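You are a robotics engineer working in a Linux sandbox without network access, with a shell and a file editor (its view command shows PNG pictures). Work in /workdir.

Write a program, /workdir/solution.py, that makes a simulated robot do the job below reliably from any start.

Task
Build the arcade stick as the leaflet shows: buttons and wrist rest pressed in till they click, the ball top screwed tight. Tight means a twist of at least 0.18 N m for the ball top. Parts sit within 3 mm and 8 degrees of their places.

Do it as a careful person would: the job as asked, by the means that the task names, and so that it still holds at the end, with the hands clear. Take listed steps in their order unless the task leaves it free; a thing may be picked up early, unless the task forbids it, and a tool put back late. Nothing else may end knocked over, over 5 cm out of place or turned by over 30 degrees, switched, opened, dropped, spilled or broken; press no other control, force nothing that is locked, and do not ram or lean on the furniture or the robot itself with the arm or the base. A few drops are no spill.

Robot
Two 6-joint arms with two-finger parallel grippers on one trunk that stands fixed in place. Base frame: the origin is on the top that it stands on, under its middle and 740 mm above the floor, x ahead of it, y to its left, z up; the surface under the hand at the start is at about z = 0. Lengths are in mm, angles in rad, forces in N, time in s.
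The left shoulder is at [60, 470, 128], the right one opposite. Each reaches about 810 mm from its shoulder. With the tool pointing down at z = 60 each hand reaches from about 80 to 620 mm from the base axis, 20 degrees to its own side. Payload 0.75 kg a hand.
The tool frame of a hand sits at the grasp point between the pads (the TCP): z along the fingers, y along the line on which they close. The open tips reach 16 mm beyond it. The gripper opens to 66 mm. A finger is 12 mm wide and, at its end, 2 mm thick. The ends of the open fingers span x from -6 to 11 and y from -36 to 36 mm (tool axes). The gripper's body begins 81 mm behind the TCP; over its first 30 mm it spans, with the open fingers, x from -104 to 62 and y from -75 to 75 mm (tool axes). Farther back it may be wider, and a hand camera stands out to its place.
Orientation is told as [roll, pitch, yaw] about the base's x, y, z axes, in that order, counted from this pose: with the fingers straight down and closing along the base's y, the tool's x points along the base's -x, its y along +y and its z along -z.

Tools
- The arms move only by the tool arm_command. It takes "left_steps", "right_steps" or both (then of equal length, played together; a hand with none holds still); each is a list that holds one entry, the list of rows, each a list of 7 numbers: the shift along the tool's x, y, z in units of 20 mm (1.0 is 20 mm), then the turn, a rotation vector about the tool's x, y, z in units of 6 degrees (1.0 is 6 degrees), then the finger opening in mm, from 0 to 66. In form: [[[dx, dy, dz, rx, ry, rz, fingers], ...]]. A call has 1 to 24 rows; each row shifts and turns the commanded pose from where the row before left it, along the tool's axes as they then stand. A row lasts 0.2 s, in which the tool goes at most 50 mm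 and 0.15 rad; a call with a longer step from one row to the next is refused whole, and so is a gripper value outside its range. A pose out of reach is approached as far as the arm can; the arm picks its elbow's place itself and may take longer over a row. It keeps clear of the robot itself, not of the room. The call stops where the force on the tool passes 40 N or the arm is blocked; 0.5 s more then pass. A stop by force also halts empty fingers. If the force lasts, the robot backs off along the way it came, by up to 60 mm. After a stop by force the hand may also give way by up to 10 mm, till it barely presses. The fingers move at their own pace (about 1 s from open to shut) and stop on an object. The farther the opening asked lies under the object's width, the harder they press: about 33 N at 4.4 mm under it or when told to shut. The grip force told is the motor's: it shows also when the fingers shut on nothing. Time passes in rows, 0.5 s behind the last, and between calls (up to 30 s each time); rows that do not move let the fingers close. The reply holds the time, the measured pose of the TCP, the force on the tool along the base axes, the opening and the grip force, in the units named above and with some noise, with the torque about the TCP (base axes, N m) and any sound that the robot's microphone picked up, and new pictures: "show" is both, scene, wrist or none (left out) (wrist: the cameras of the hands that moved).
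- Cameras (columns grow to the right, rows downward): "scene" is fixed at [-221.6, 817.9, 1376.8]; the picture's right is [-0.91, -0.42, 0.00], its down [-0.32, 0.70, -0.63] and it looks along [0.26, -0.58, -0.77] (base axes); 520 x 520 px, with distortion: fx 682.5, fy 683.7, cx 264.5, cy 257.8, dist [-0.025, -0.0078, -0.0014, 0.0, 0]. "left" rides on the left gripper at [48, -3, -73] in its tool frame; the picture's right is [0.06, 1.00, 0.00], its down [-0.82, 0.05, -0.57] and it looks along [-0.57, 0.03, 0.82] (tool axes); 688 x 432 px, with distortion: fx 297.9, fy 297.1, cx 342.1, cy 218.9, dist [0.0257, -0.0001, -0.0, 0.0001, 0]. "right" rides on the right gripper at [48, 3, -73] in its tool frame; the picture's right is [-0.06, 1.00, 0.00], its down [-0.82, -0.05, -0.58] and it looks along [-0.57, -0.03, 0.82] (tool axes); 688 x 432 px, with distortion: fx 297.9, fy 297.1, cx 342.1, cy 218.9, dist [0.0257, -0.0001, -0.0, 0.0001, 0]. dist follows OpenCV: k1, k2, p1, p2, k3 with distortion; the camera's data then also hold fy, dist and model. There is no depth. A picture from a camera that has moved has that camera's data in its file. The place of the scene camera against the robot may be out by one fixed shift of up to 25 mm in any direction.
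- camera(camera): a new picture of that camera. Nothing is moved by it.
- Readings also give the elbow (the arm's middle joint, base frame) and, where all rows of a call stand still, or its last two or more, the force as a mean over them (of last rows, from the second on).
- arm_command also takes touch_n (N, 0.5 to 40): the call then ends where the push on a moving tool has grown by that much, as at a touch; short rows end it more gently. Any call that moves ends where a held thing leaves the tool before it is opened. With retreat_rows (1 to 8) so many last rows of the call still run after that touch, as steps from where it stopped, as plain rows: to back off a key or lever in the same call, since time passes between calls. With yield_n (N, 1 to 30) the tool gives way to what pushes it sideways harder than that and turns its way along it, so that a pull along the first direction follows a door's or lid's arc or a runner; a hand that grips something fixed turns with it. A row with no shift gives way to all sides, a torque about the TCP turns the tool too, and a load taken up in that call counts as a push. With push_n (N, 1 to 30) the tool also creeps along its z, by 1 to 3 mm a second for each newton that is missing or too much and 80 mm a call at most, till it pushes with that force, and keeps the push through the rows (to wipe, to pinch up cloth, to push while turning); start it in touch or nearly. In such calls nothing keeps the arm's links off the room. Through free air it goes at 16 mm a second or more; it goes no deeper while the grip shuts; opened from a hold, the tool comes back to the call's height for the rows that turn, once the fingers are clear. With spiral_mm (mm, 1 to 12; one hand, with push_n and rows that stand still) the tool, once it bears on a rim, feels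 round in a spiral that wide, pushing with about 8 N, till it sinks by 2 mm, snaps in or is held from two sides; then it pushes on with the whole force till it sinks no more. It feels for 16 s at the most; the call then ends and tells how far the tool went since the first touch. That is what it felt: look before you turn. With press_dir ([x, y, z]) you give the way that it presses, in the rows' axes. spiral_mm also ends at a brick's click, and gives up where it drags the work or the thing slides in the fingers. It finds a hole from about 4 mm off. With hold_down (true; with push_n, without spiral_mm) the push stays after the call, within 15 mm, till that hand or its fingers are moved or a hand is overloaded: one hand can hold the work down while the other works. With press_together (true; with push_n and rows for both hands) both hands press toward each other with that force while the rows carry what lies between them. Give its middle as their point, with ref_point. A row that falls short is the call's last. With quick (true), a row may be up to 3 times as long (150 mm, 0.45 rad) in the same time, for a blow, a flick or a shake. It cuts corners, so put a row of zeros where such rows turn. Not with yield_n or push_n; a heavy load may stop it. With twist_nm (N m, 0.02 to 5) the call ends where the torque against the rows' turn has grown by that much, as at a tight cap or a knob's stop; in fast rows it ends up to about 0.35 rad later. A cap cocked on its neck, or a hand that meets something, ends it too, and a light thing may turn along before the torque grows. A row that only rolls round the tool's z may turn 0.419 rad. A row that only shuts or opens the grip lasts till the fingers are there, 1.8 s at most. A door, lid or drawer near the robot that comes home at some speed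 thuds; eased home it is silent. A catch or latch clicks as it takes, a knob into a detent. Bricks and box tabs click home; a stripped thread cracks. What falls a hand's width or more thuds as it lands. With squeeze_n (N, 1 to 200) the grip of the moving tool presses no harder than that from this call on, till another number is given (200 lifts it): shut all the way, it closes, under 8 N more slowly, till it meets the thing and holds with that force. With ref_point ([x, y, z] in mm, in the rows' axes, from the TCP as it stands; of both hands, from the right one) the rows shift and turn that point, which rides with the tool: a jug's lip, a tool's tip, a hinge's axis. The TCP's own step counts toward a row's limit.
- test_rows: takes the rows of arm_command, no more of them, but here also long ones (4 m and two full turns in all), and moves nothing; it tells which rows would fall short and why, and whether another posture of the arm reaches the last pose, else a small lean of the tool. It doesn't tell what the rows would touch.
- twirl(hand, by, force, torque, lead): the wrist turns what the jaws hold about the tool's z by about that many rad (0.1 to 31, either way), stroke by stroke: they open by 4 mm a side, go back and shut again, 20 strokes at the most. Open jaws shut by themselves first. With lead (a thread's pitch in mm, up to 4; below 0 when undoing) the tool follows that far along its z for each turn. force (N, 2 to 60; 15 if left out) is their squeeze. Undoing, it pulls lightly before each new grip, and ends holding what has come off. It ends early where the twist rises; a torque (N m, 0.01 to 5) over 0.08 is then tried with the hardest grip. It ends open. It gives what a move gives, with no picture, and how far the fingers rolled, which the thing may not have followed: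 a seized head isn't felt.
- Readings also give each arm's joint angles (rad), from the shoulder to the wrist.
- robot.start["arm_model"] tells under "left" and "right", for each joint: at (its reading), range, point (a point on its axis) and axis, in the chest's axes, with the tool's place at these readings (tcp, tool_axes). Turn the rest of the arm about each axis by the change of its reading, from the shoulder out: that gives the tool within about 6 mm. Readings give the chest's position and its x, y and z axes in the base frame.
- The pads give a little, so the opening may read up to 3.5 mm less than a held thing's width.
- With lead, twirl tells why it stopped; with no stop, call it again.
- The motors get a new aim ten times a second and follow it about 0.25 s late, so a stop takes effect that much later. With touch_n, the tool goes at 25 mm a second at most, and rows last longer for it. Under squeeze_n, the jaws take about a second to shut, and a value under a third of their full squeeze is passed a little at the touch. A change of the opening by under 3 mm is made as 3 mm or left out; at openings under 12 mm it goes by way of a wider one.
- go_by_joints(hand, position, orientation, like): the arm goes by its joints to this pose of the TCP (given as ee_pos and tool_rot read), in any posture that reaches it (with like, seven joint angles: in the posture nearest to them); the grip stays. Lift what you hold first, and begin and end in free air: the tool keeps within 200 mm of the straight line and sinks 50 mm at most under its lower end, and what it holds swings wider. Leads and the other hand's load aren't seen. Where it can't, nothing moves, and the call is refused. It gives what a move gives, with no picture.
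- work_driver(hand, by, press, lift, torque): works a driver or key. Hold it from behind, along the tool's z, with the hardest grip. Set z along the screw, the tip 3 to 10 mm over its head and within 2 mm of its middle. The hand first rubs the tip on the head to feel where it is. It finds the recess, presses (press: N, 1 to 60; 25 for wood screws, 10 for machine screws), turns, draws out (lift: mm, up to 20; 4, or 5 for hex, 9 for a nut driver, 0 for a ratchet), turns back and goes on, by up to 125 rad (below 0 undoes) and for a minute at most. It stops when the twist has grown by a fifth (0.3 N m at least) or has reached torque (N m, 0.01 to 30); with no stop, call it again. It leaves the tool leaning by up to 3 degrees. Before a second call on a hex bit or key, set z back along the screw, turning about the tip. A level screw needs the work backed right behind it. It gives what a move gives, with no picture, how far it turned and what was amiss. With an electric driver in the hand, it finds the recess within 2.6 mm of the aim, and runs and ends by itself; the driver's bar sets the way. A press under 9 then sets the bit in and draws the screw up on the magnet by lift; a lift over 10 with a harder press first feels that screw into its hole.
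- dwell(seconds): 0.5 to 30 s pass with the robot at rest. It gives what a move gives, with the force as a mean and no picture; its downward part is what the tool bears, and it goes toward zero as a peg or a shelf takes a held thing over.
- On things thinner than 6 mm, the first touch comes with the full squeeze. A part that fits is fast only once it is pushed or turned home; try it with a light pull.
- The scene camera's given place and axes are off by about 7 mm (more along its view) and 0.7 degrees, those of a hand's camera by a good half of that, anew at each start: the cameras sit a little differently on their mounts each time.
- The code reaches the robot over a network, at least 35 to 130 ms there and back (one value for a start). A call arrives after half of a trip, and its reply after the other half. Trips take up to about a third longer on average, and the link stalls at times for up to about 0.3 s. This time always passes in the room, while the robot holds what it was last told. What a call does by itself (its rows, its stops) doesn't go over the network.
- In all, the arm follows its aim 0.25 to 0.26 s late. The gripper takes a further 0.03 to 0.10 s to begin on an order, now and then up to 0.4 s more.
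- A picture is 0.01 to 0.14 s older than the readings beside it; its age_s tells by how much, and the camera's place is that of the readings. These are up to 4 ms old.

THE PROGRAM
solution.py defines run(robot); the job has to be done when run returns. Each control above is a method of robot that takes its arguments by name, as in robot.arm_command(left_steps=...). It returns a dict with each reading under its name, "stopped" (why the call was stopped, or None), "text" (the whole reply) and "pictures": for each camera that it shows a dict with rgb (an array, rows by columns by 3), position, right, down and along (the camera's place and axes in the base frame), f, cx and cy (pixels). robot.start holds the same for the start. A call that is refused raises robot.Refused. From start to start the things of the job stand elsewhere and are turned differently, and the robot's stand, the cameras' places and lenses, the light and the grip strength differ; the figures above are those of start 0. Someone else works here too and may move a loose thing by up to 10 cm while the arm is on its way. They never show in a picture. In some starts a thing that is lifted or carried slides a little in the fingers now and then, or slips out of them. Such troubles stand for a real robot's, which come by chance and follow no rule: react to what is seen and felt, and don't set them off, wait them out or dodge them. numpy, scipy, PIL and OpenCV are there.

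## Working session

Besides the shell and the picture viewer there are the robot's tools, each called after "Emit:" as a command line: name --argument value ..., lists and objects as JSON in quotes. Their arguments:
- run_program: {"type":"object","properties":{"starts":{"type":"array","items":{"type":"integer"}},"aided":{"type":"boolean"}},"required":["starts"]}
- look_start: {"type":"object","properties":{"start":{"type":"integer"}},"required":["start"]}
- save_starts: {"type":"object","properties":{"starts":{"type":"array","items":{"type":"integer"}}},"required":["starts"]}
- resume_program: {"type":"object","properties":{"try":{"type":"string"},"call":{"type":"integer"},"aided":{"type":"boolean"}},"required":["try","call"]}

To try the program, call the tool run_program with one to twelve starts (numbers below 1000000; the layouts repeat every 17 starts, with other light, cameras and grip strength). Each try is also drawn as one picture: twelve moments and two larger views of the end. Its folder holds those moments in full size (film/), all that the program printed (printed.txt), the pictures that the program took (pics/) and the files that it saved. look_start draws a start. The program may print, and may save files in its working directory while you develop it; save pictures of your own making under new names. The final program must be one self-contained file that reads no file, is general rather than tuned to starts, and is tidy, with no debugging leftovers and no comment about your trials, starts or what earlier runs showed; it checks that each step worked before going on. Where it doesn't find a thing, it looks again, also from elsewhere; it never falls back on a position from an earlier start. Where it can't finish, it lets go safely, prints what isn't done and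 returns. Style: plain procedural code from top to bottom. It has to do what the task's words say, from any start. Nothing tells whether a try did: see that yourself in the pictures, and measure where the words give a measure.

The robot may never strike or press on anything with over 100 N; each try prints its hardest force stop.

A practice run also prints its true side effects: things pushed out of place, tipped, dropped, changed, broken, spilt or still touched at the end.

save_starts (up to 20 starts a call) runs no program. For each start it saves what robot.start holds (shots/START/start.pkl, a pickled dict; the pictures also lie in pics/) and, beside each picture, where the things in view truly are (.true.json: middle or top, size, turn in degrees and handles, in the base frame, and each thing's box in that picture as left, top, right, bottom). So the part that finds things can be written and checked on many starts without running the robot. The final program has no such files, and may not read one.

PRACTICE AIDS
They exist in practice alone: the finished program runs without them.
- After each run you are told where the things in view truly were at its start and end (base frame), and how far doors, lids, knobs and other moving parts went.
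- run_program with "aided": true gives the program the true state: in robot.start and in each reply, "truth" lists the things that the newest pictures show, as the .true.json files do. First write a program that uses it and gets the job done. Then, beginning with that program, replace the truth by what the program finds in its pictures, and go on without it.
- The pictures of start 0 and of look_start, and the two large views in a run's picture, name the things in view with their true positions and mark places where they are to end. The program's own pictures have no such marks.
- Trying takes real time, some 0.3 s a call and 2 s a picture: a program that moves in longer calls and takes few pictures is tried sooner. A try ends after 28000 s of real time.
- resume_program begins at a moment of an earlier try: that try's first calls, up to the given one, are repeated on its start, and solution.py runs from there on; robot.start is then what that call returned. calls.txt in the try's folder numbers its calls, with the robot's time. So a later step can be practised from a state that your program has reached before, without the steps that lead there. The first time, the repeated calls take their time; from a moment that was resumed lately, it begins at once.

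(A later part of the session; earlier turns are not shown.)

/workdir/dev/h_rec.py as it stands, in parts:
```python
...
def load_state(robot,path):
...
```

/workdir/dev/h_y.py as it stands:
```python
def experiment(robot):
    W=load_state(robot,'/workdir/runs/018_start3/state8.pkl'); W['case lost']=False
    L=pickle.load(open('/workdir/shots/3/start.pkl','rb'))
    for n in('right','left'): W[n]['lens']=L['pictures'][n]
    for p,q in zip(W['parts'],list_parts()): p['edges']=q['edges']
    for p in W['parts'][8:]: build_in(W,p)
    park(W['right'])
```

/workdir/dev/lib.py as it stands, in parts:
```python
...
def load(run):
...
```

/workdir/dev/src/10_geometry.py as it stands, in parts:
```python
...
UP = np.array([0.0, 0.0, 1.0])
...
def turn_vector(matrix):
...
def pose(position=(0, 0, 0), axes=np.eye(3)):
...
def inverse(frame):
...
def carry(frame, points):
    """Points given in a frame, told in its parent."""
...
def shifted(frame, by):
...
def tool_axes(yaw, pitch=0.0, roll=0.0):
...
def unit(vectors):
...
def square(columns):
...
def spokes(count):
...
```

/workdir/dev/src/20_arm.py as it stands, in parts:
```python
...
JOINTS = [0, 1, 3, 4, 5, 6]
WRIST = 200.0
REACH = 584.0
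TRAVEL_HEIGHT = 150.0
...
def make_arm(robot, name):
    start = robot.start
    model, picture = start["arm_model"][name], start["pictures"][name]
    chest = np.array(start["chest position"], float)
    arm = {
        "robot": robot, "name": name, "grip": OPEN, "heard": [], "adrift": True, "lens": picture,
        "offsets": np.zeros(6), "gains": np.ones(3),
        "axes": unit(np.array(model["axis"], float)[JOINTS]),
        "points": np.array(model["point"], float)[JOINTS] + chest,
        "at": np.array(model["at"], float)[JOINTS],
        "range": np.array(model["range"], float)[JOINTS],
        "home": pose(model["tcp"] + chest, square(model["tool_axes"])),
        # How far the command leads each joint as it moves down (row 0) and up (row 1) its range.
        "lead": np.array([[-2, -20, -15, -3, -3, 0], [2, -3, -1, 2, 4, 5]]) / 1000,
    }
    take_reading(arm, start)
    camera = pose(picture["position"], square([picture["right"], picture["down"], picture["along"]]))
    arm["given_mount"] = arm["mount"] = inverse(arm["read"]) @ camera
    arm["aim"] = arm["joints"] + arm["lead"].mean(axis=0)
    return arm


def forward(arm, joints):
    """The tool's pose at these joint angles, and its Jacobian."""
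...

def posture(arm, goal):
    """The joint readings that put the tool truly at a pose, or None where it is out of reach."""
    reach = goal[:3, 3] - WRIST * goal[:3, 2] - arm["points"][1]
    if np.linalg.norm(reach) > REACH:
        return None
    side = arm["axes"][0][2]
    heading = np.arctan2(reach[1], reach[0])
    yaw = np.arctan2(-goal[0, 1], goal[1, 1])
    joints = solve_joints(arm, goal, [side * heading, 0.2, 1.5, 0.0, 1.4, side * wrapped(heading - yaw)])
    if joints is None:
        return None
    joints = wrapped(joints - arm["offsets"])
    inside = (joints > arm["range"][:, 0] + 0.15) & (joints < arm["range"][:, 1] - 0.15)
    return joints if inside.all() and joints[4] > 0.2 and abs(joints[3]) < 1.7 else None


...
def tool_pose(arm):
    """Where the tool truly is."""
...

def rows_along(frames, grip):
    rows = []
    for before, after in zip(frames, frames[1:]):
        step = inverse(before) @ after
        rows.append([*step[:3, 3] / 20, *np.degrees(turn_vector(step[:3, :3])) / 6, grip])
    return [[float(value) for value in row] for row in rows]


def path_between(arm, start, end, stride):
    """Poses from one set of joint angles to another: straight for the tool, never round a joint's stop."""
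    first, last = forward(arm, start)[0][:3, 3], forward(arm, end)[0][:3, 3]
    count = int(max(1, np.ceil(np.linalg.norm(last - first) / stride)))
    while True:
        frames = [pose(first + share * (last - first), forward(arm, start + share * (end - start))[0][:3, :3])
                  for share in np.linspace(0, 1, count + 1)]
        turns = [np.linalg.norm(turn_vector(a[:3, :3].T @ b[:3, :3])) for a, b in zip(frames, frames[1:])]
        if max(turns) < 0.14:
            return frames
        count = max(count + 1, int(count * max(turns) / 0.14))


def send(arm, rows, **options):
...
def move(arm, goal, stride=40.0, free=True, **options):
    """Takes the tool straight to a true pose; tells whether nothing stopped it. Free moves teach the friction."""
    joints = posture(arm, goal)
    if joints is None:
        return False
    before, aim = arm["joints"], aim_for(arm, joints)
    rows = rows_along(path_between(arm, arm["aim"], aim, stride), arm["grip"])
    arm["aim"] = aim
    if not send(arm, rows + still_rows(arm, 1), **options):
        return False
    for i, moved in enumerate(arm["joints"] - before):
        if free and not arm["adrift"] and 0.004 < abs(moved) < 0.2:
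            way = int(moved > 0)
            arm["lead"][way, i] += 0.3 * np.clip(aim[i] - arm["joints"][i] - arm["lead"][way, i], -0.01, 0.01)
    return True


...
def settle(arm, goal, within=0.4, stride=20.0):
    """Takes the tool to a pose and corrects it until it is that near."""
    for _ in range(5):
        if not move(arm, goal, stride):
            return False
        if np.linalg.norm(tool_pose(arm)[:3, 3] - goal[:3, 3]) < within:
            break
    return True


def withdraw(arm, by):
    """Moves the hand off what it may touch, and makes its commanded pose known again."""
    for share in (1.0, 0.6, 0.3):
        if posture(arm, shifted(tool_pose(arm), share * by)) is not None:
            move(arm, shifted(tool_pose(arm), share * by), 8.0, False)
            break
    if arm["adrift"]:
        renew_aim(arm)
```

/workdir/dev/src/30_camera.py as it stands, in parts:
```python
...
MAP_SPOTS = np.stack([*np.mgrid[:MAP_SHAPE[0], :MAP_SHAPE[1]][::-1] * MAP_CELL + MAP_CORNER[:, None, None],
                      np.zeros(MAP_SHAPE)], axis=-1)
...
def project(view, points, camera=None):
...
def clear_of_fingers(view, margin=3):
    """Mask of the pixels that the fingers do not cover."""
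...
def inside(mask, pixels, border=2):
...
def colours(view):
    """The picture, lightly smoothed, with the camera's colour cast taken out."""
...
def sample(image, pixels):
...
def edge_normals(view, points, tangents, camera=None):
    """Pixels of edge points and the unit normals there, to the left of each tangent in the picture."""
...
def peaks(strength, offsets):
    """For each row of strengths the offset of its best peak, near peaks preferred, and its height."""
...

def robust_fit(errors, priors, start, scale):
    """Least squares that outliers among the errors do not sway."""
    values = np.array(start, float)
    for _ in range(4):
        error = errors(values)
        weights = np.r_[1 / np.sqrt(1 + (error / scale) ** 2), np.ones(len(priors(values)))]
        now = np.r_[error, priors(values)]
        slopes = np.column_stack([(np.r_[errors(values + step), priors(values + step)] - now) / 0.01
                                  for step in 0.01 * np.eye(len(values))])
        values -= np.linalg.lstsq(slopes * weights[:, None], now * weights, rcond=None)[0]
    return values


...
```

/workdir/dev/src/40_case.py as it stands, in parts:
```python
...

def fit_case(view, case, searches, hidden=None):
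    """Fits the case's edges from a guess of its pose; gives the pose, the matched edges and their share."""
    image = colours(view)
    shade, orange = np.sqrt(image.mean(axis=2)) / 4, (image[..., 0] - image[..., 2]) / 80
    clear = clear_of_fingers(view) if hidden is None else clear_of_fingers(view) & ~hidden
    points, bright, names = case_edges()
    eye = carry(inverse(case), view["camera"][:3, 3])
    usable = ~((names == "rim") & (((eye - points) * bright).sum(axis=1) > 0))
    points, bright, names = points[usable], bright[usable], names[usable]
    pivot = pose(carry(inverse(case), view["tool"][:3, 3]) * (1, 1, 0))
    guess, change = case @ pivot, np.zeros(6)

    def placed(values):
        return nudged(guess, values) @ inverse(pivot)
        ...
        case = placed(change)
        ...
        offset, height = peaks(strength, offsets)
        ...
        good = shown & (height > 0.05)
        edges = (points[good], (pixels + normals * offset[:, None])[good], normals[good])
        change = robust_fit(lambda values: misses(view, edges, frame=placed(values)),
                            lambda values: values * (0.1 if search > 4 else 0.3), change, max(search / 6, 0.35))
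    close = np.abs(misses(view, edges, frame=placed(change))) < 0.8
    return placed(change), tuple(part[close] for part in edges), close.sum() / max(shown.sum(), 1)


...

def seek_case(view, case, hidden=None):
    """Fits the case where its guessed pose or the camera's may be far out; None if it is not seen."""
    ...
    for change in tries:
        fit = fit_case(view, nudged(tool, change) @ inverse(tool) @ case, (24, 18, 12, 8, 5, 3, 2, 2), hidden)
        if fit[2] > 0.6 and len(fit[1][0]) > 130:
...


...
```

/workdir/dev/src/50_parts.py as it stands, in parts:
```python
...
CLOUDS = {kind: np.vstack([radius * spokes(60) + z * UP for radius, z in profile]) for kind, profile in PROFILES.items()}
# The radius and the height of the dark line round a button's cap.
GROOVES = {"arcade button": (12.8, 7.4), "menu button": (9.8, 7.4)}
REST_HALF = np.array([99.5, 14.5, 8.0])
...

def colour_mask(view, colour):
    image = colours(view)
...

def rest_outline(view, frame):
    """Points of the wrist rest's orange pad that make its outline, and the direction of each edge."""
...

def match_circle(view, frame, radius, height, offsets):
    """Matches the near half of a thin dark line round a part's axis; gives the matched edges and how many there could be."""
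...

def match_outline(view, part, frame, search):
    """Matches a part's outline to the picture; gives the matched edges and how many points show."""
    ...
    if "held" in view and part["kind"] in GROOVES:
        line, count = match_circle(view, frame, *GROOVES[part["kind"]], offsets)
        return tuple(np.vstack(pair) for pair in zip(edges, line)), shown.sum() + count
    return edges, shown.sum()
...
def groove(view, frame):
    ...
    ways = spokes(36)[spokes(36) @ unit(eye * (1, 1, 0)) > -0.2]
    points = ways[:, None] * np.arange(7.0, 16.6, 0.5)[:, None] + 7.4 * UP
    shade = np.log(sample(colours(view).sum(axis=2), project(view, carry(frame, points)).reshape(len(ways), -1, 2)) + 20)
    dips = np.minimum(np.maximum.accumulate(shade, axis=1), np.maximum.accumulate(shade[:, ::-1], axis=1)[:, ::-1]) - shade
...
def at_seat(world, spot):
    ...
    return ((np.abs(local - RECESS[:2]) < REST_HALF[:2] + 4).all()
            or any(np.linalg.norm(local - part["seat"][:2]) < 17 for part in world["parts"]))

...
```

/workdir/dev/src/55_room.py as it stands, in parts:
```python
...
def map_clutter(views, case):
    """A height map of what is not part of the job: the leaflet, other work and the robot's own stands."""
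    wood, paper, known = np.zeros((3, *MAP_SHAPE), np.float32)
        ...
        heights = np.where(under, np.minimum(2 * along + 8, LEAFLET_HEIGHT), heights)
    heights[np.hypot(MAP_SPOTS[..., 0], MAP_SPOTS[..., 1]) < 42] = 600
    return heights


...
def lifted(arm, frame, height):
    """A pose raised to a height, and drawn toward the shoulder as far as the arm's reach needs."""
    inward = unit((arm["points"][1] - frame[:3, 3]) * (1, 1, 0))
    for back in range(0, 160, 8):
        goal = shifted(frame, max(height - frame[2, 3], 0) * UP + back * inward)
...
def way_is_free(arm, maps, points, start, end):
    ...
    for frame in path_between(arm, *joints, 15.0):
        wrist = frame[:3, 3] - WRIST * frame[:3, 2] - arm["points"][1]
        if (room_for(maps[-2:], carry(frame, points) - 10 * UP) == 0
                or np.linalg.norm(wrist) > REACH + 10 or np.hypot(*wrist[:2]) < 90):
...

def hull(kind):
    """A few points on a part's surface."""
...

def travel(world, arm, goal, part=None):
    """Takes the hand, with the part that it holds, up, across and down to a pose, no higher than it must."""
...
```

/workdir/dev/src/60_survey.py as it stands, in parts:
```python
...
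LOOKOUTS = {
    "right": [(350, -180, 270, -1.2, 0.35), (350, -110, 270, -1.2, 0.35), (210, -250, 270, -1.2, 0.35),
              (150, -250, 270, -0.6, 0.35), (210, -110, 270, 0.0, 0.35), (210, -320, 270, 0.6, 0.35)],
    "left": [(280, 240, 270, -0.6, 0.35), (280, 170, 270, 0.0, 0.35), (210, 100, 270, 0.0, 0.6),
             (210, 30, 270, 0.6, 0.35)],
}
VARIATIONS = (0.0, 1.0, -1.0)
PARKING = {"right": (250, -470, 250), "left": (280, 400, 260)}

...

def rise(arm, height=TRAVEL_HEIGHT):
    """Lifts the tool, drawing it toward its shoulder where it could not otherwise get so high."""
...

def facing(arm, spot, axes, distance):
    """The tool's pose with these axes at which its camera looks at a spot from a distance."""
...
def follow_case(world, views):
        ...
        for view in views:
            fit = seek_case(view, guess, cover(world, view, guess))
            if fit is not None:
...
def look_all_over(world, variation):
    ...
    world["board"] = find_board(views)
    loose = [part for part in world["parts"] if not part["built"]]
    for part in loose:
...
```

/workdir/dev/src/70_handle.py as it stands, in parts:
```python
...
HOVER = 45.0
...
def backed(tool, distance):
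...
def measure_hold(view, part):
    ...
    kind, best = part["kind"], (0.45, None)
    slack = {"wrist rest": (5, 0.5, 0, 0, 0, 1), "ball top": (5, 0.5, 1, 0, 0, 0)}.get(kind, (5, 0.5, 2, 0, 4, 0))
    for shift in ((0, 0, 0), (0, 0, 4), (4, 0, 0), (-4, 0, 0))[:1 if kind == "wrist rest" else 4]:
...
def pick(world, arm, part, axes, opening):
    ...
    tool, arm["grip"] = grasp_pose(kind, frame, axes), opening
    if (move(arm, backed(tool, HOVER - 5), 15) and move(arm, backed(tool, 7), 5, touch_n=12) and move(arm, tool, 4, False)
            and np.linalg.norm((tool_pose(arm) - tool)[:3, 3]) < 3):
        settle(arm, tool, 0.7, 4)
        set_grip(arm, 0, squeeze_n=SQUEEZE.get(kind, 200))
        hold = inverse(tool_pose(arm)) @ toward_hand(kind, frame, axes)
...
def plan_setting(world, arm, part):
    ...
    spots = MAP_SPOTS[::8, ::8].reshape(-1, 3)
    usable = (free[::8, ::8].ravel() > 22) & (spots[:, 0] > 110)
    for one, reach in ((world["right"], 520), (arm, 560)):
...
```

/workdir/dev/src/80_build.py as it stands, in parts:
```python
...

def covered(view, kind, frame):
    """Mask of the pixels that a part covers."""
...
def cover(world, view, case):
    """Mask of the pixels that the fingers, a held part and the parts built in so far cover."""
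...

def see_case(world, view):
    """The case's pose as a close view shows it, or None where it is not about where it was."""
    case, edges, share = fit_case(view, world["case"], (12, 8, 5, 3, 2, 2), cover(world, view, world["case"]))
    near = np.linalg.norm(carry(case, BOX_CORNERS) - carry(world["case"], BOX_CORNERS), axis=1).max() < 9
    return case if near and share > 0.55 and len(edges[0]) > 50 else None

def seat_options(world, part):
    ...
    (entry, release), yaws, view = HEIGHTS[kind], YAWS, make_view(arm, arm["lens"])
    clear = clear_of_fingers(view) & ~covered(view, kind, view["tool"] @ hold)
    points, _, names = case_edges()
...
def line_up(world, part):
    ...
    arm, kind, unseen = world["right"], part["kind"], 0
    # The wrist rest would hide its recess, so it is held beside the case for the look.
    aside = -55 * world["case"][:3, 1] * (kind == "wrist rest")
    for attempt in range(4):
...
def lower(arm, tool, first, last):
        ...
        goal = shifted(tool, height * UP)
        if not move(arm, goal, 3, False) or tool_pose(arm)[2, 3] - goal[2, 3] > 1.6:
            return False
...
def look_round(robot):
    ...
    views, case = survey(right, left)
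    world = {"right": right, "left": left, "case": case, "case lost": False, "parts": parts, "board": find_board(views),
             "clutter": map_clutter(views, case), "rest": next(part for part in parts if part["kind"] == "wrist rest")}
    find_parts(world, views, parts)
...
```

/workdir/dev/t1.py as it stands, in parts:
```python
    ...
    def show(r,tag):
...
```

View /tmp/a.png

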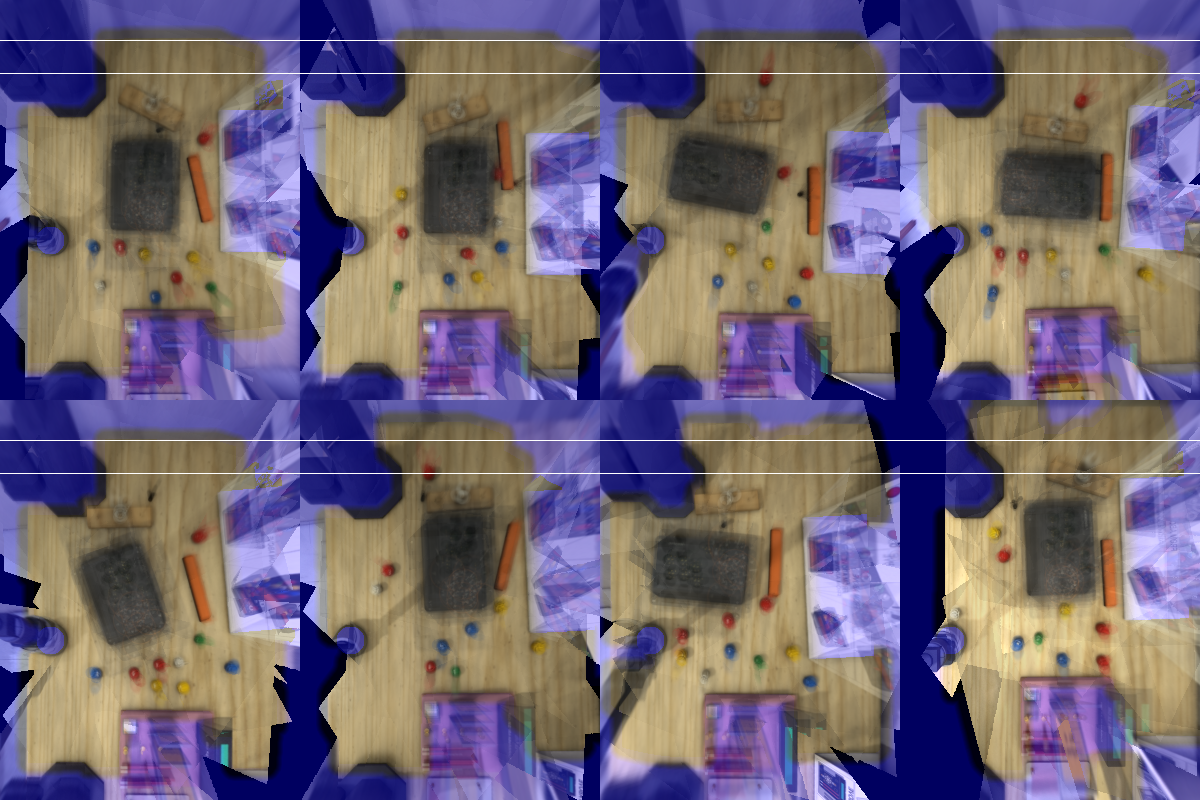

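```bash
cd /workdir
cat > dev/t6.py <<'E'
exec(open('/workdir/dev/lib.py').read())
np.set_printoptions(precision=1)
L=load('019_start3'); M=L['moves']; R=L['arms']['right']
for m in M[:42]:
    if m['goal'] is None or m['arm']!='right': continue
    e=(forward(R,m['q1'])[0]-forward(R,m['goal'])[0])[:3,3]
    print(m['call'],m['by'][-2][:6],m['n'],'gap',((m['goal']-m['q0'])*1000).round()[:5],'lead',((m['aim']-m['goal'])*1000).round()[:5],'lag',((m['aim']-m['q1'])*1000).round()[:5],'e',e)
print(M[0]['lead']*1000)
E
python3 dev/t6.py
```

```text
449 travel 6 gap [-255.  396. -468.  -15.   74.] lead [-8. -8. -2.  8. -8.] lag [-5. -8. -3.  3. -3.] e [ 1.   0.1 -0.1]
450 travel 2 gap [  3.  17.  23.  -4. -36.] lead [ -2.  -8.   9.   3. -12.] lag [ -5.  -7.  12.   4. -11.] e [0.4 1.7 1.2]
452 pick 2 gap [-10.   7.  11.   1. -13.] lead [ -8.  -7.  12.   9. -11.] lag [-10.  -9.  13.   9. -15.] e [-1.   0.9 -0.5]
453 pick 8 gap [ -3.  45.  45.  -0. -94.] lead [-10.  -8.  11.   9. -13.] lag [ -6. -11.  14.   7. -18.] e [ 0.4 -1.5 -0.4]
454 pick 3 gap [  4.   8.  11.  -2. -24.] lead [ -3.  -9.  14.   6. -14.] lag [ -5.  -9.  12.   9. -14.] e [-1.   0.3 -0.6]
455 settle 3 gap [-3. -0. -2.  3.  0.] lead [ -8.  -9.  -2.   9. -14.] lag [ -7. -10.  -5.   8.  -9.] e [ 0.2 -0.2 -1.2]
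456 settle 4 gap [ 1. -1. -3. -1.  6.] lead [ -3. -28.  -5.   6.  -6.] lag [ -3. -30.  -2.   7.  -7.] e [0.6 0.5 0.2]
457 settle 3 gap [-1. -1.  3.  1. -1.] lead [ -8. -30.  12.   9.  -6.] lag [ -7. -31.   5.   6.  -3.] e [-1.8 -0.7 -2.3]
458 settle 3 gap [ 1. -1. -7. -3.  3.] lead [ -8. -31.  -2.   6.  -3.] lag [ -7. -31.   1.   5. -12.] e [-0.6 -0.3  0.6]
459 settle 2 gap [ 0. -1.  3. -1. -8.] lead [ -8. -31.  10.   5. -12.] lag [ -7. -31.  11.   4. -14.] e [ 0.3 -0.1  0.4]
461 withdr 6 gap [ -0. -44. -36.   0.  81.] lead [ -7. -28.  -1.   6.  -8.] lag [ -7. -37.  -4.   8. -10.] e [-1.6 -1.2 -4.8]
462 travel 3 gap [ -0. -55. -71.   0. 126.] lead [ -7. -28.  -1.   8.  -8.] lag [ -6. -34. -10.   5.   1.] e [-0.9 -0.1 -4.8]
463 travel 10 gap [ 691. -345.  483.   -3. -155.] lead [ -3. -30.  10.   5. -13.] lag [ -5. -31.   8.   5. -11.] e [-0.7 -0.1 -1. ]
464 travel 2 gap [ -2.   6.   7.   0. -15.] lead [ -8.  -9.  10.   5. -12.] lag [-5. -9.  6.  3. -8.] e [ 0.4 -0.6 -0.9]
466 travel 24 gap [ -9. -47. -37.   6.  90.] lead [ -7. -30.  -4.   8.  -5.] lag [ -5. -26.  -2.   5.  -9.] e [ 0.1 -0.1  1.7]
469 travel 24 gap [ 235.   30.   98.  -12. -132.] lead [ -3.  -9.   8.   5. -11.] lag [ -2. -10.  11.   4. -18.] e [-0.  -0.4  0.5]
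470 travel 3 gap [   1.   54.   49.   -1. -107.] lead [ -3.  -9.   9.   4. -13.] lag [ -1.  -8.  10.   1. -20.] e [-0.2 -1.   0.6]
471 set_do 6 gap [  2.  46.  27.  -3. -77.] lead [ -1.  -9.   9.   1. -15.] lag [ -4.  -5.   8.   5. -15.] e [-0.4 -0.1  1.1]
472 set_do 4 gap [ -3.  13.   3.   4. -14.] lead [ -6.  -7.   9.   7. -15.] lag [ -6.   1.  10.   4. -22.] e [-0.3  0.   3.2]
475 withdr 8 gap [  1. -92. -59.   0. 151.] lead [ -4. -29.  -3.   2.  -7.] lag [ -4. -27.  -2.   8. -11.] e [ 1.  -0.3  1.1]
476 travel 13 gap [-1411.  -617.   -52.     6.   667.] lead [ -6. -29.  -3.   8.  -7.] lag [-836.  -62. -239.   25.  259.] e [-58.1 137.3 -77.2]
477 withdr 6 gap [ -0. -11. -93.   0. 104.] lead [  0. -29.  -3.  -0.  -7.] lag [  7. -39.  -9.  -8.  10.] e [ 1.8  2.3 -3.6]
479 park 6 gap [-822.  -32. -151.    8.  186.] lead [ -6. -29.  -3.   7.  -7.] lag [-708.  -31. -154.   15.  142.] e [-46.7 117.7 -45.8]
489 sweep 15 gap [ -79.  656. -815.  347.   60.] lead [-6. -7. -3.  7. -7.] lag [-3. -2.  0. -2. -1.] e [0.6 0.9 4. ]
491 sweep 3 gap [ 135.  173. -229.  -24.   24.] lead [-3. -7. -3.  5. -7.] lag [-1. -0. -6. -6.  6.] e [-0.   1.5  3.6]
493 sweep 7 gap [ -24. -670.  761.   -8.  -62.] lead [ -6. -29.   9.  -6. -15.] lag [ -0. -15.   8. -11.   2.] e [1.7 0.6 4.1]
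495 sweep 6 gap [168.  10.   2.  20. 166.] lead [-3. -7.  9.  7. -7.] lag [-0.  0.  7.  6.  8.] e [1.3 1.1 1.2]
497 sweep 6 gap [ 137.  645. -706.  -37.  231.] lead [-3. -7. -3.  5. -7.] lag [ 2. -3. -1. -2.  1.] e [1.3 0.8 2.5]
499 sweep 7 gap [-279. -481.  576. -271.   96.] lead [ -6. -29.   9.   5.  -7.] lag [ -4. -10.   5.  -2.  11.] e [-0.7  0.8  1.8]
501 travel 10 gap [ 676.  343.  305.  -61. -961.] lead [ -3.  -7.   9.   5. -15.] lag [-2.  1.  9.  8. -4.] e [1.3 2.6 2.8]
503 pick 2 gap [-0. 28. -5.  3. -2.] lead [ -2.  -7.  -3.   8. -15.] lag [-4.  1. -3.  6. -2.] e [-0.1  3.5  2.9]
504 pick 9 gap [ -1.  74.  44.  -2. -96.] lead [ -6.  -7.   9.   5. -15.] lag [-1.  1. 10.  4. -4.] e [2.3 3.3 3.2]
505 pick 3 gap [  5.  24.   9.  -1. -11.] lead [ -1.  -7.  10.   4. -15.] lag [-0.  2.  8.  6. -1.] e [1.2 2.7 2.6]
506 withdr 9 gap [ -0. -89. -61.   0. 150.] lead [ -0. -29.  -3.   5.  -7.] lag [ -0. -23.  -2.   7.   3.] e [1.  2.7 2.5]
[[ -7.7 -28.2  -2.4   7.8 -11.5  -7.8]
 [ -1.6  -7.8   8.6   8.8  -7.7  -5.5]]
```

```bash
cd /workdir && cat > dev/t6.py <<'E'
exec(open('/workdir/dev/lib.py').read())
np.set_printoptions(precision=1)
L=load('019_start3'); M=[m for m in L['moves'] if m['arm']=='right']
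def sim(g,gw,thr=0.002):
    c=np.array([-4,-18,3,8,-9,-6.])/1000; w=np.array([2,9,6,2,3,2.5])/1000; E=[[] for _ in range(6)]; last=np.zeros(6)
    for m in M:
        if m['goal'] is None or not m['ok'] or m['adrift']: continue
        mv=m['q1']-m['q0']; lag=m['aim']-m['q1']; s=np.sign(mv)
        for i in range(6):
            if abs(mv[i])>thr:
                e=lag[i]-c[i]-s[i]*w[i]
                if np.abs(mv).max()<0.2: E[i].append(e)
                if last[i]==-s[i]: w[i]+=gw*e*s[i]
                c[i]+=g*(lag[i]-c[i]-s[i]*w[i]); last[i]=s[i]
            else: c[i]=np.clip(c[i],lag[i]-w[i],lag[i]+w[i])
    return np.array([np.sqrt(np.mean(np.square(e))) for e in E])*1000,w*1000
for g,gw in product((0.3,0.5,0.7,1.0),(0,0.15)): print(g,gw,*sim(g,gw))
E
python3 dev/t6.py
```

```text
0.3 0 [2.8 3.  3.6 4.1 4.4 5.7] [2.  9.  6.  2.  3.  2.5]
0.3 0.15 [2.8 2.8 3.7 3.8 4.5 4.6] [ 0.6  9.8  6.6 -0.7  3.   0.4]
0.5 0 [2.8 2.9 3.4 4.2 4.4 6.1] [2.  9.  6.  2.  3.  2.5]
0.5 0.15 [2.7 2.7 3.6 3.6 4.5 4.8] [ 0.4  9.6  6.7 -1.   3.1  0.1]
0.7 0 [3.  2.9 3.4 4.3 4.6 6.6] [2.  9.  6.  2.  3.  2.5]
0.7 0.15 [2.7 2.8 3.6 3.4 4.6 5.1] [ 0.3  9.3  6.8 -1.3  3.  -0.3]
1.0 0 [3.2 3.1 3.7 4.6 5.2 7.6] [2.  9.  6.  2.  3.  2.5]
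1.0 0.15 [2.7 3.  3.9 3.2 4.9 5.6] [ 0.1  9.   6.7 -1.5  2.5 -1. ]
```

```bash
cd /workdir && python3 - <<'E'
def sub(f,a,b,n=1):
    s=open(f).read(); assert a in s,(f,a); open(f,'w').write(s.replace(a,b) if n==0 else s.replace(a,b,n))
f='dev/src/20_arm.py'
sub(f,'''        if free and not arm["adrift"] and 0.004 < abs(moved) < 0.2:
            way = int(moved > 0)
            arm["lead"][way, i] += 0.3 * np.clip(aim[i] - arm["joints"][i] - arm["lead"][way, i], -0.01, 0.01)
''','''        if free and not arm["adrift"] and abs(moved) > 0.003:
            way = int(moved > 0)
            error = np.clip(aim[i] - arm["joints"][i] - arm["lead"][way, i], -0.015, 0.015)
            arm["lead"][:, i] += 0.45 * error
            arm["lead"][way, i] += 0.1 * error * (abs(moved) < 0.1)
            arm["lead"][1, i] = max(arm["lead"][1, i], arm["lead"][0, i] + 0.002)
''')
sub(f,'''    for _ in range(5):
        if not move(arm, goal, stride):
            return False
        if np.linalg.norm(tool_pose(arm)[:3, 3] - goal[:3, 3]) < within:
            break
    return True
''','''    for _ in range(7):
        if not move(arm, goal, stride) or np.linalg.norm(arm["force"]) > 20:
            return False
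        if off_by(arm, goal) < within:
            return True
    return off_by(arm, goal) < 2.5
''')
sub(f,'''def rows_along(''','''def off_by(arm, goal):
    return np.linalg.norm(tool_pose(arm)[:3, 3] - goal[:3, 3])


def rows_along(''')
sub(f,'''    """Takes the tool to a pose and corrects it until it is that near."""''','''    """Takes the tool to a pose and corrects it until it is that near; tells whether nothing was in the way."""''')
sub(f,'''def posture(arm, goal):
    """The joint readings that put the tool truly at a pose, or None where it is out of reach."""
    reach = goal[:3, 3] - WRIST * goal[:3, 2] - arm["points"][1]
    if np.linalg.norm(reach) > REACH:
        return None
''','''def wrist_reach(arm, frame):
    """The way from the shoulder to the wrist."""
    return frame[:3, 3] - WRIST * frame[:3, 2] - arm["points"][1]


def elbow_room(arm, frame):
    """How much farther the elbow, which folds back as the hand comes near, may go toward the wall."""
    reach = wrist_reach(arm, frame)
    rise = np.arctan2(reach[2], np.hypot(*reach[:2])) + np.arccos(min(np.linalg.norm(reach) / (2 * LINK), 1))
    return arm["elbow limit"] - abs(arm["points"][1][1] + LINK * np.cos(rise) * unit(reach[:2])[1])


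def posture(arm, goal):
    """The joint readings that put the tool truly at a pose, or None where it is out of reach."""
    reach = wrist_reach(arm, goal)
    if np.linalg.norm(reach) > REACH or np.hypot(*reach[:2]) < 100 or elbow_room(arm, goal) < 0:
        return None
''')
sub(f,'WRIST = 200.0\n','LINK, WRIST = 303.0, 200.0\n')
sub(f,'''"offsets": np.zeros(6), "gains": np.ones(3),''','''"offsets": np.zeros(6), "gains": np.ones(3), "elbow limit": 505.0 if name == "right" else 540.0,''')
sub(f,'''    """Poses from one set of joint angles to another: straight for the tool, never round a joint's stop."""''','''    """Poses from one set of joint angles to another: straight but for the elbow's sake, never round a joint's stop."""''')
sub(f,'''                  for share in np.linspace(0, 1, count + 1)]
        turns =''','''                  for share in np.linspace(0, 1, count + 1)]
        least = min(0.0, elbow_room(arm, frames[0]), elbow_room(arm, frames[-1])) - 2
        for frame in frames:
            while elbow_room(arm, frame) < least and np.linalg.norm(wrist_reach(arm, frame)) < REACH - 100:
                frame[:2, 3] += 3 * unit(wrist_reach(arm, frame)[:2])
        steps = [np.linalg.norm((a - b)[:3, 3]) for a, b in zip(frames, frames[1:])]
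        turns =''')
sub(f,'''        if max(turns) < 0.14:
''','''        if max(turns) < 0.14 and max(steps) < 48:
''')
sub(f,'''move(arm, shifted(tool_pose(arm), share * by), 8.0, False)''','''move(arm, shifted(tool_pose(arm), share * by), 8.0)''')
f='dev/src/55_room.py'
sub(f,'''        wrist = frame[:3, 3] - WRIST * frame[:3, 2] - arm["points"][1]
''','''        wrist = wrist_reach(arm, frame)
''')
sub(f,'''    """A height map of what is not part of the job: the leaflet, other work and the robot's own stands."""''','''    """A height map of what is not part of the job, and how far to the right the wall stands."""''')
sub(f,'''    heights[np.hypot(MAP_SPOTS[..., 0], MAP_SPOTS[..., 1]) < 42] = 600
    return heights
''','''    strip = (np.abs(MAP_SPOTS[0, :, 0] - 330) < 110)
    bare = wood[:, strip].sum(axis=1) > 0.5 * known[:, strip].sum(axis=1)
    wall = max(-MAP_SPOTS[np.argmax(np.convolve(bare, np.ones(5), "valid") == 5), 0, 1], 590.0)
    heights[(np.hypot(MAP_SPOTS[..., 0], MAP_SPOTS[..., 1]) < 42) | (MAP_SPOTS[..., 1] < 5 - wall)] = 600
    return heights, wall
''')
sub(f,'''    """A pose raised to a height, and drawn toward the shoulder as far as the arm's reach needs."""
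    inward = unit((arm["points"][1] - frame[:3, 3]) * (1, 1, 0))
''','''    """A pose raised to a height, and drawn in or out as far as the arm's reach needs."""
    reach = wrist_reach(arm, frame) * (1, 1, 0)
    inward = unit(reach) * np.sign(340 - np.linalg.norm(reach))
''')
f='dev/src/60_survey.py'
s=open(f).read()
s=s[:s.index('def rise(')]+'''def rise(arm):
    goal = lifted(arm, tool_pose(arm), TRAVEL_HEIGHT)
    if tool_pose(arm)[2, 3] < TRAVEL_HEIGHT - 15 and goal is not None:
        move(arm, goal, 25)


'''+s[s.index('def facing('):]
s=s.replace('"right": (250, -470, 250)','"right": (300, -440, 250)').replace('cover(world, view, guess)','world["parts"]')
open(f,'w').write(s)
f='dev/src/40_case.py'
sub(f,'def fit_case(view, case, searches, hidden=None):','def fit_case(view, case, searches, parts=()):')
sub(f,'''    clear = clear_of_fingers(view) if hidden is None else clear_of_fingers(view) & ~hidden
''','''    in_sight = clear_of_fingers(view) & ~cover(view, [(part["kind"], view["tool"] @ part["hold"])
                                                     for part in parts if part["hold"] is not None])
    built = [part for part in parts if part["built"]]
    clear = in_sight & ~cover(view, [(part["kind"], case @ pose(part["seat"])) for part in built])
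    caps = [part for part in built if part["kind"] in GROOVES
            and np.linalg.norm(carry(case, part["seat"]) - view["camera"][:3, 3]) < 190]
''')
sub(f,'''        edges = (points[good], (pixels + normals * offset[:, None])[good], normals[good])
        change = robust_fit(''','''        edges, count = (points[good], (pixels + normals * offset[:, None])[good], normals[good]), shown.sum()
        for cap in caps:
            (spots, found, across), more = match_groove(view, cap["kind"], case @ pose(cap["seat"]), offsets, in_sight)
            edges, count = joined(edges, (spots + cap["seat"], found, across)), count + more
        change = robust_fit(''')
sub(f,'close.sum() / max(shown.sum(), 1)','close.sum() / max(count, 1)')
sub(f,'def seek_case(view, case, hidden=None):','def seek_case(view, case, parts=()):')
sub(f,'3, 2, 2), hidden)','3, 2, 2), parts)')
sub('dev/src/30_camera.py','def robust_fit(','''def joined(edges, more):
    return tuple(np.vstack(pair) for pair in zip(edges, more))


def robust_fit(''')
f='dev/src/50_parts.py'
s=open(f).read()
s=s[:s.index('def match_circle(')]+'''def cover(view, things):
    """Mask of the pixels that parts, given by kind and pose, cover."""
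    mask = np.zeros(view["picture"]["rgb"].shape[:2], np.uint8)
    for kind, frame in things:
        pixels = project(view, carry(frame, hull(kind, 1) * (1 + 2 / np.abs(CLOUDS[kind]).max(axis=0))))
        if (pixels[:, 0] > -1e4).any():
            cv2.fillConvexPoly(mask, cv2.convexHull(pixels[pixels[:, 0] > -1e4].astype(np.int32)), 1)
    return mask > 0


def match_groove(view, kind, frame, offsets, clear):
    """Matches the near half of the dark line round a button's cap; gives the matched edges and how many points show."""
    ways = spokes(48)[spokes(48) @ unit(carry(inverse(frame), view["camera"][:3, 3]) * (1, 1, 0)) > 0.1]
    points = GROOVES[kind] * ways + GROOVE_HEIGHT * UP
    pixels, normals = edge_normals(view, carry(frame, points), np.cross(ways, UP) @ frame[:3, :3].T)
    before, line, after = (sample(log_shade(view), pixels[:, None] + normals[:, None] * (offsets + by)[:, None])
                           for by in (-2.5, 0, 2.5))
    offset, depth = peaks((before + after) / 2 - line - np.abs(before - after) / 3, offsets)
    good = inside(clear, pixels) & (depth > 0.06)
    return (points[good], (pixels + normals * offset[:, None])[good], normals[good]), inside(clear, pixels).sum()


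'''+s[s.index('def match_outline('):]
s=s.replace('''        line, count = match_circle(view, frame, *GROOVES[part["kind"]], offsets)
        return tuple(np.vstack(pair) for pair in zip(edges, line)), shown.sum() + count''','''        line, count = match_groove(view, part["kind"], frame, offsets, clear)
        return joined(edges, line), shown.sum() + count''')
s=s.replace('''GROOVES = {"arcade button": (12.8, 7.4), "menu button": (9.8, 7.4)}''','''GROOVES, GROOVE_HEIGHT = {"arcade button": 12.8, "menu button": 9.8}, 7.4''')
s=s.replace('''def colour_mask(''','''def hull(kind, spacing=7):
    """Points on a part's surface."""
    if kind == "wrist rest":
        return np.array(list(product(np.linspace(-1, 1, 15), (-1, 1), (-1, 1)))) * REST_HALF
    return CLOUDS[kind][::spacing]


def colour_mask(''')
s=s.replace('''    shade = np.log(sample(colours(view).sum(axis=2), project(view, carry(frame, points)).reshape(len(ways), -1, 2)) + 20)''','''    shade = sample(log_shade(view), project(view, carry(frame, points)).reshape(len(ways), -1, 2))''').replace("[:, None] + 7.4 * UP","[:, None] + GROOVE_HEIGHT * UP")
s=s.replace('''def rest_outline(''','''def log_shade(view):
    if "shade" not in view["layers"]:
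        view["layers"]["shade"] = np.log(colours(view).sum(axis=2) + 20)
    return view["layers"]["shade"]


def rest_outline(''')
open(f,'w').write(s)
f='dev/src/55_room.py'
s=open(f).read(); s=s[:s.index('def hull(')]+s[s.index('def travel('):]; open(f,'w').write(s)
f='dev/src/80_build.py'
s=open(f).read(); s=s[:s.index('def covered(')]+s[s.index('def see_case('):]
s=s.replace('cover(world, view, world["case"]))','world["parts"])').replace('~covered(view, kind, view["tool"] @ hold)','~cover(view, [(kind, view["tool"] @ hold)])')
s=s.replace('len(edges[0]) > 50','len(edges[0]) > 40').replace('aside = -55 *','aside = -28 *').replace('beside the case for the look','beside it for the look')
s=s.replace('move(arm, goal, 3, False)','move(arm, goal, 3)')
s=s.replace('''    world = {"right": right''','''    clutter, wall = map_clutter(views, case)
    right["elbow limit"] = wall - 90
    world = {"right": right''').replace('"clutter": map_clutter(views, case)','"clutter": clutter')
open(f,'w').write(s)
f='dev/src/70_handle.py'
sub(f,'''    if (move(arm, backed(tool, HOVER - 5), 15) and move(arm, backed(tool, 7), 5, touch_n=12) and move(arm, tool, 4, False)
            and np.linalg.norm((tool_pose(arm) - tool)[:3, 3]) < 3):
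        settle(arm, tool, 0.7, 4)
''','''    if move(arm, backed(tool, HOVER - 5), 15) and move(arm, backed(tool, 7), 5, touch_n=12) and settle(arm, tool, 0.8, 4):
''')
sub(f,'{"wrist rest": (5, 0.5, 0, 0, 0, 1),','{"wrist rest": (5, 0.1, 0, 0, 0, 1),')
sub(f,'(spots[:, 0] > 110)','(spots[:, 0] > 130) & (spots[:, 1] > -440)')
E
cat > dev/t6.py <<'E'
exec(open('/workdir/dev/lib.py').read())
for r in ['012_start%d'%i for i in (1,2,3,5,7,8,9,12,13,14)]+['011_start0','011_start4']:
    L=load(r); print(r,map_clutter(L['views'],L['case'])[1],end='; ')
for n in ('right','left'):
  R=L['arms'][n]; R['elbow limit']=505 if n=='right' else 540
  for var in (0,1,-1):
    print(n,var,[round(elbow_room(R,pose((x+30*var,y-25*var,z-30*abs(var)),tool_axes(yaw+0.7*var,p)))) for x,y,z,yaw,p in LOOKOUTS[n]])
for r in ('018_start3','019_start3'):
  L=load(r); V=L['views']
  for v in [v for v in V if v['by'] in('line_up','install') and 'parts' in v][-14:]:
    cs,e,share=fit_case(v,v['case'],(12,8,5,3,2,2),v['parts'])
    print(v['n'],len(e[0]),round(share,2),(cs-v['case'])[:3,3],np.degrees(turn_vector(cs[:3,:3]@v['case'][:3,:3].T)),end=' | ')
E
python3 dev/t6.py
```

```text
012_start1 603.0; 012_start2 606.0; 012_start3 600.0; 012_start5 597.0; 012_start7 600.0; 012_start8 606.0; 012_start9 600.0; 012_start12 600.0; 012_start13 600.0; 012_start14 657.0; 011_start0 651.0; 011_start4 702.0; right 0 [86, 127, -9, -18, 140, 20]
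right 1 [110, 153, 28, 15, 157, 16]
right -1 [66, 112, -51, -63, 106, 1]
left 0 [129, 155, 196, 209]
left 1 [132, 145, 159, 199]
left -1 [101, 148, 217, 218]
48 270 0.71 [ 0.7 -0.1  0.3] [0.2 0.6 0.1] | 51 0 0.0 [0. 0. 0.] [0. 0. 0.] | 54 0 0.0 [0. 0. 0.] [0. 0. 0.] | 55 154 0.78 [0.4 0.3 0.2] [0.4 0.5 0.1] | 56 208 0.72 [0.3 0.2 0.5] [0.3 0.6 0.1] | 58 0 0.0 [0. 0. 0.] [0. 0. 0.] | 59 162 0.79 [ 0.6 -0.   0.5] [-0.   0.7  0.1] | 60 232 0.72 [ 0.6 -0.   0.4] [-0.   0.8  0.1] | 62 99 0.9 [ 0.9  0.2 -0.1] [ 0.3  0.3 -0. ] | 63 155 0.74 [ 1.  -0.   0.3] [0.1 0.7 0. ] | 64 232 0.64 [1.  0.6 0.9] [-0.1  0.3  0.2] | 66 6 1.0 [ 0.4  1.1 -1.3] [ 0.5 -0.6 -0.3] | 67 104 0.9 [0.8 0.1 1. ] [-0.2  0.4  0.1] | 74 33 0.94 [0.2 1.  2.2] [0.9 0.3 0.2] | 1 39 0.75 [0.5 0.2 2.5] [-0.2 -0.7 -0.2] | 2 39 0.83 [0.7 0.2 3.2] [-2.  -1.7 -0.1] | 18 38 0.73 [ 0.5 -0.   2.1] [-0.2 -0.6 -0.1] | 19 41 0.87 [0.4 0.2 2.5] [-1.5 -1.5 -0.2] | 
```

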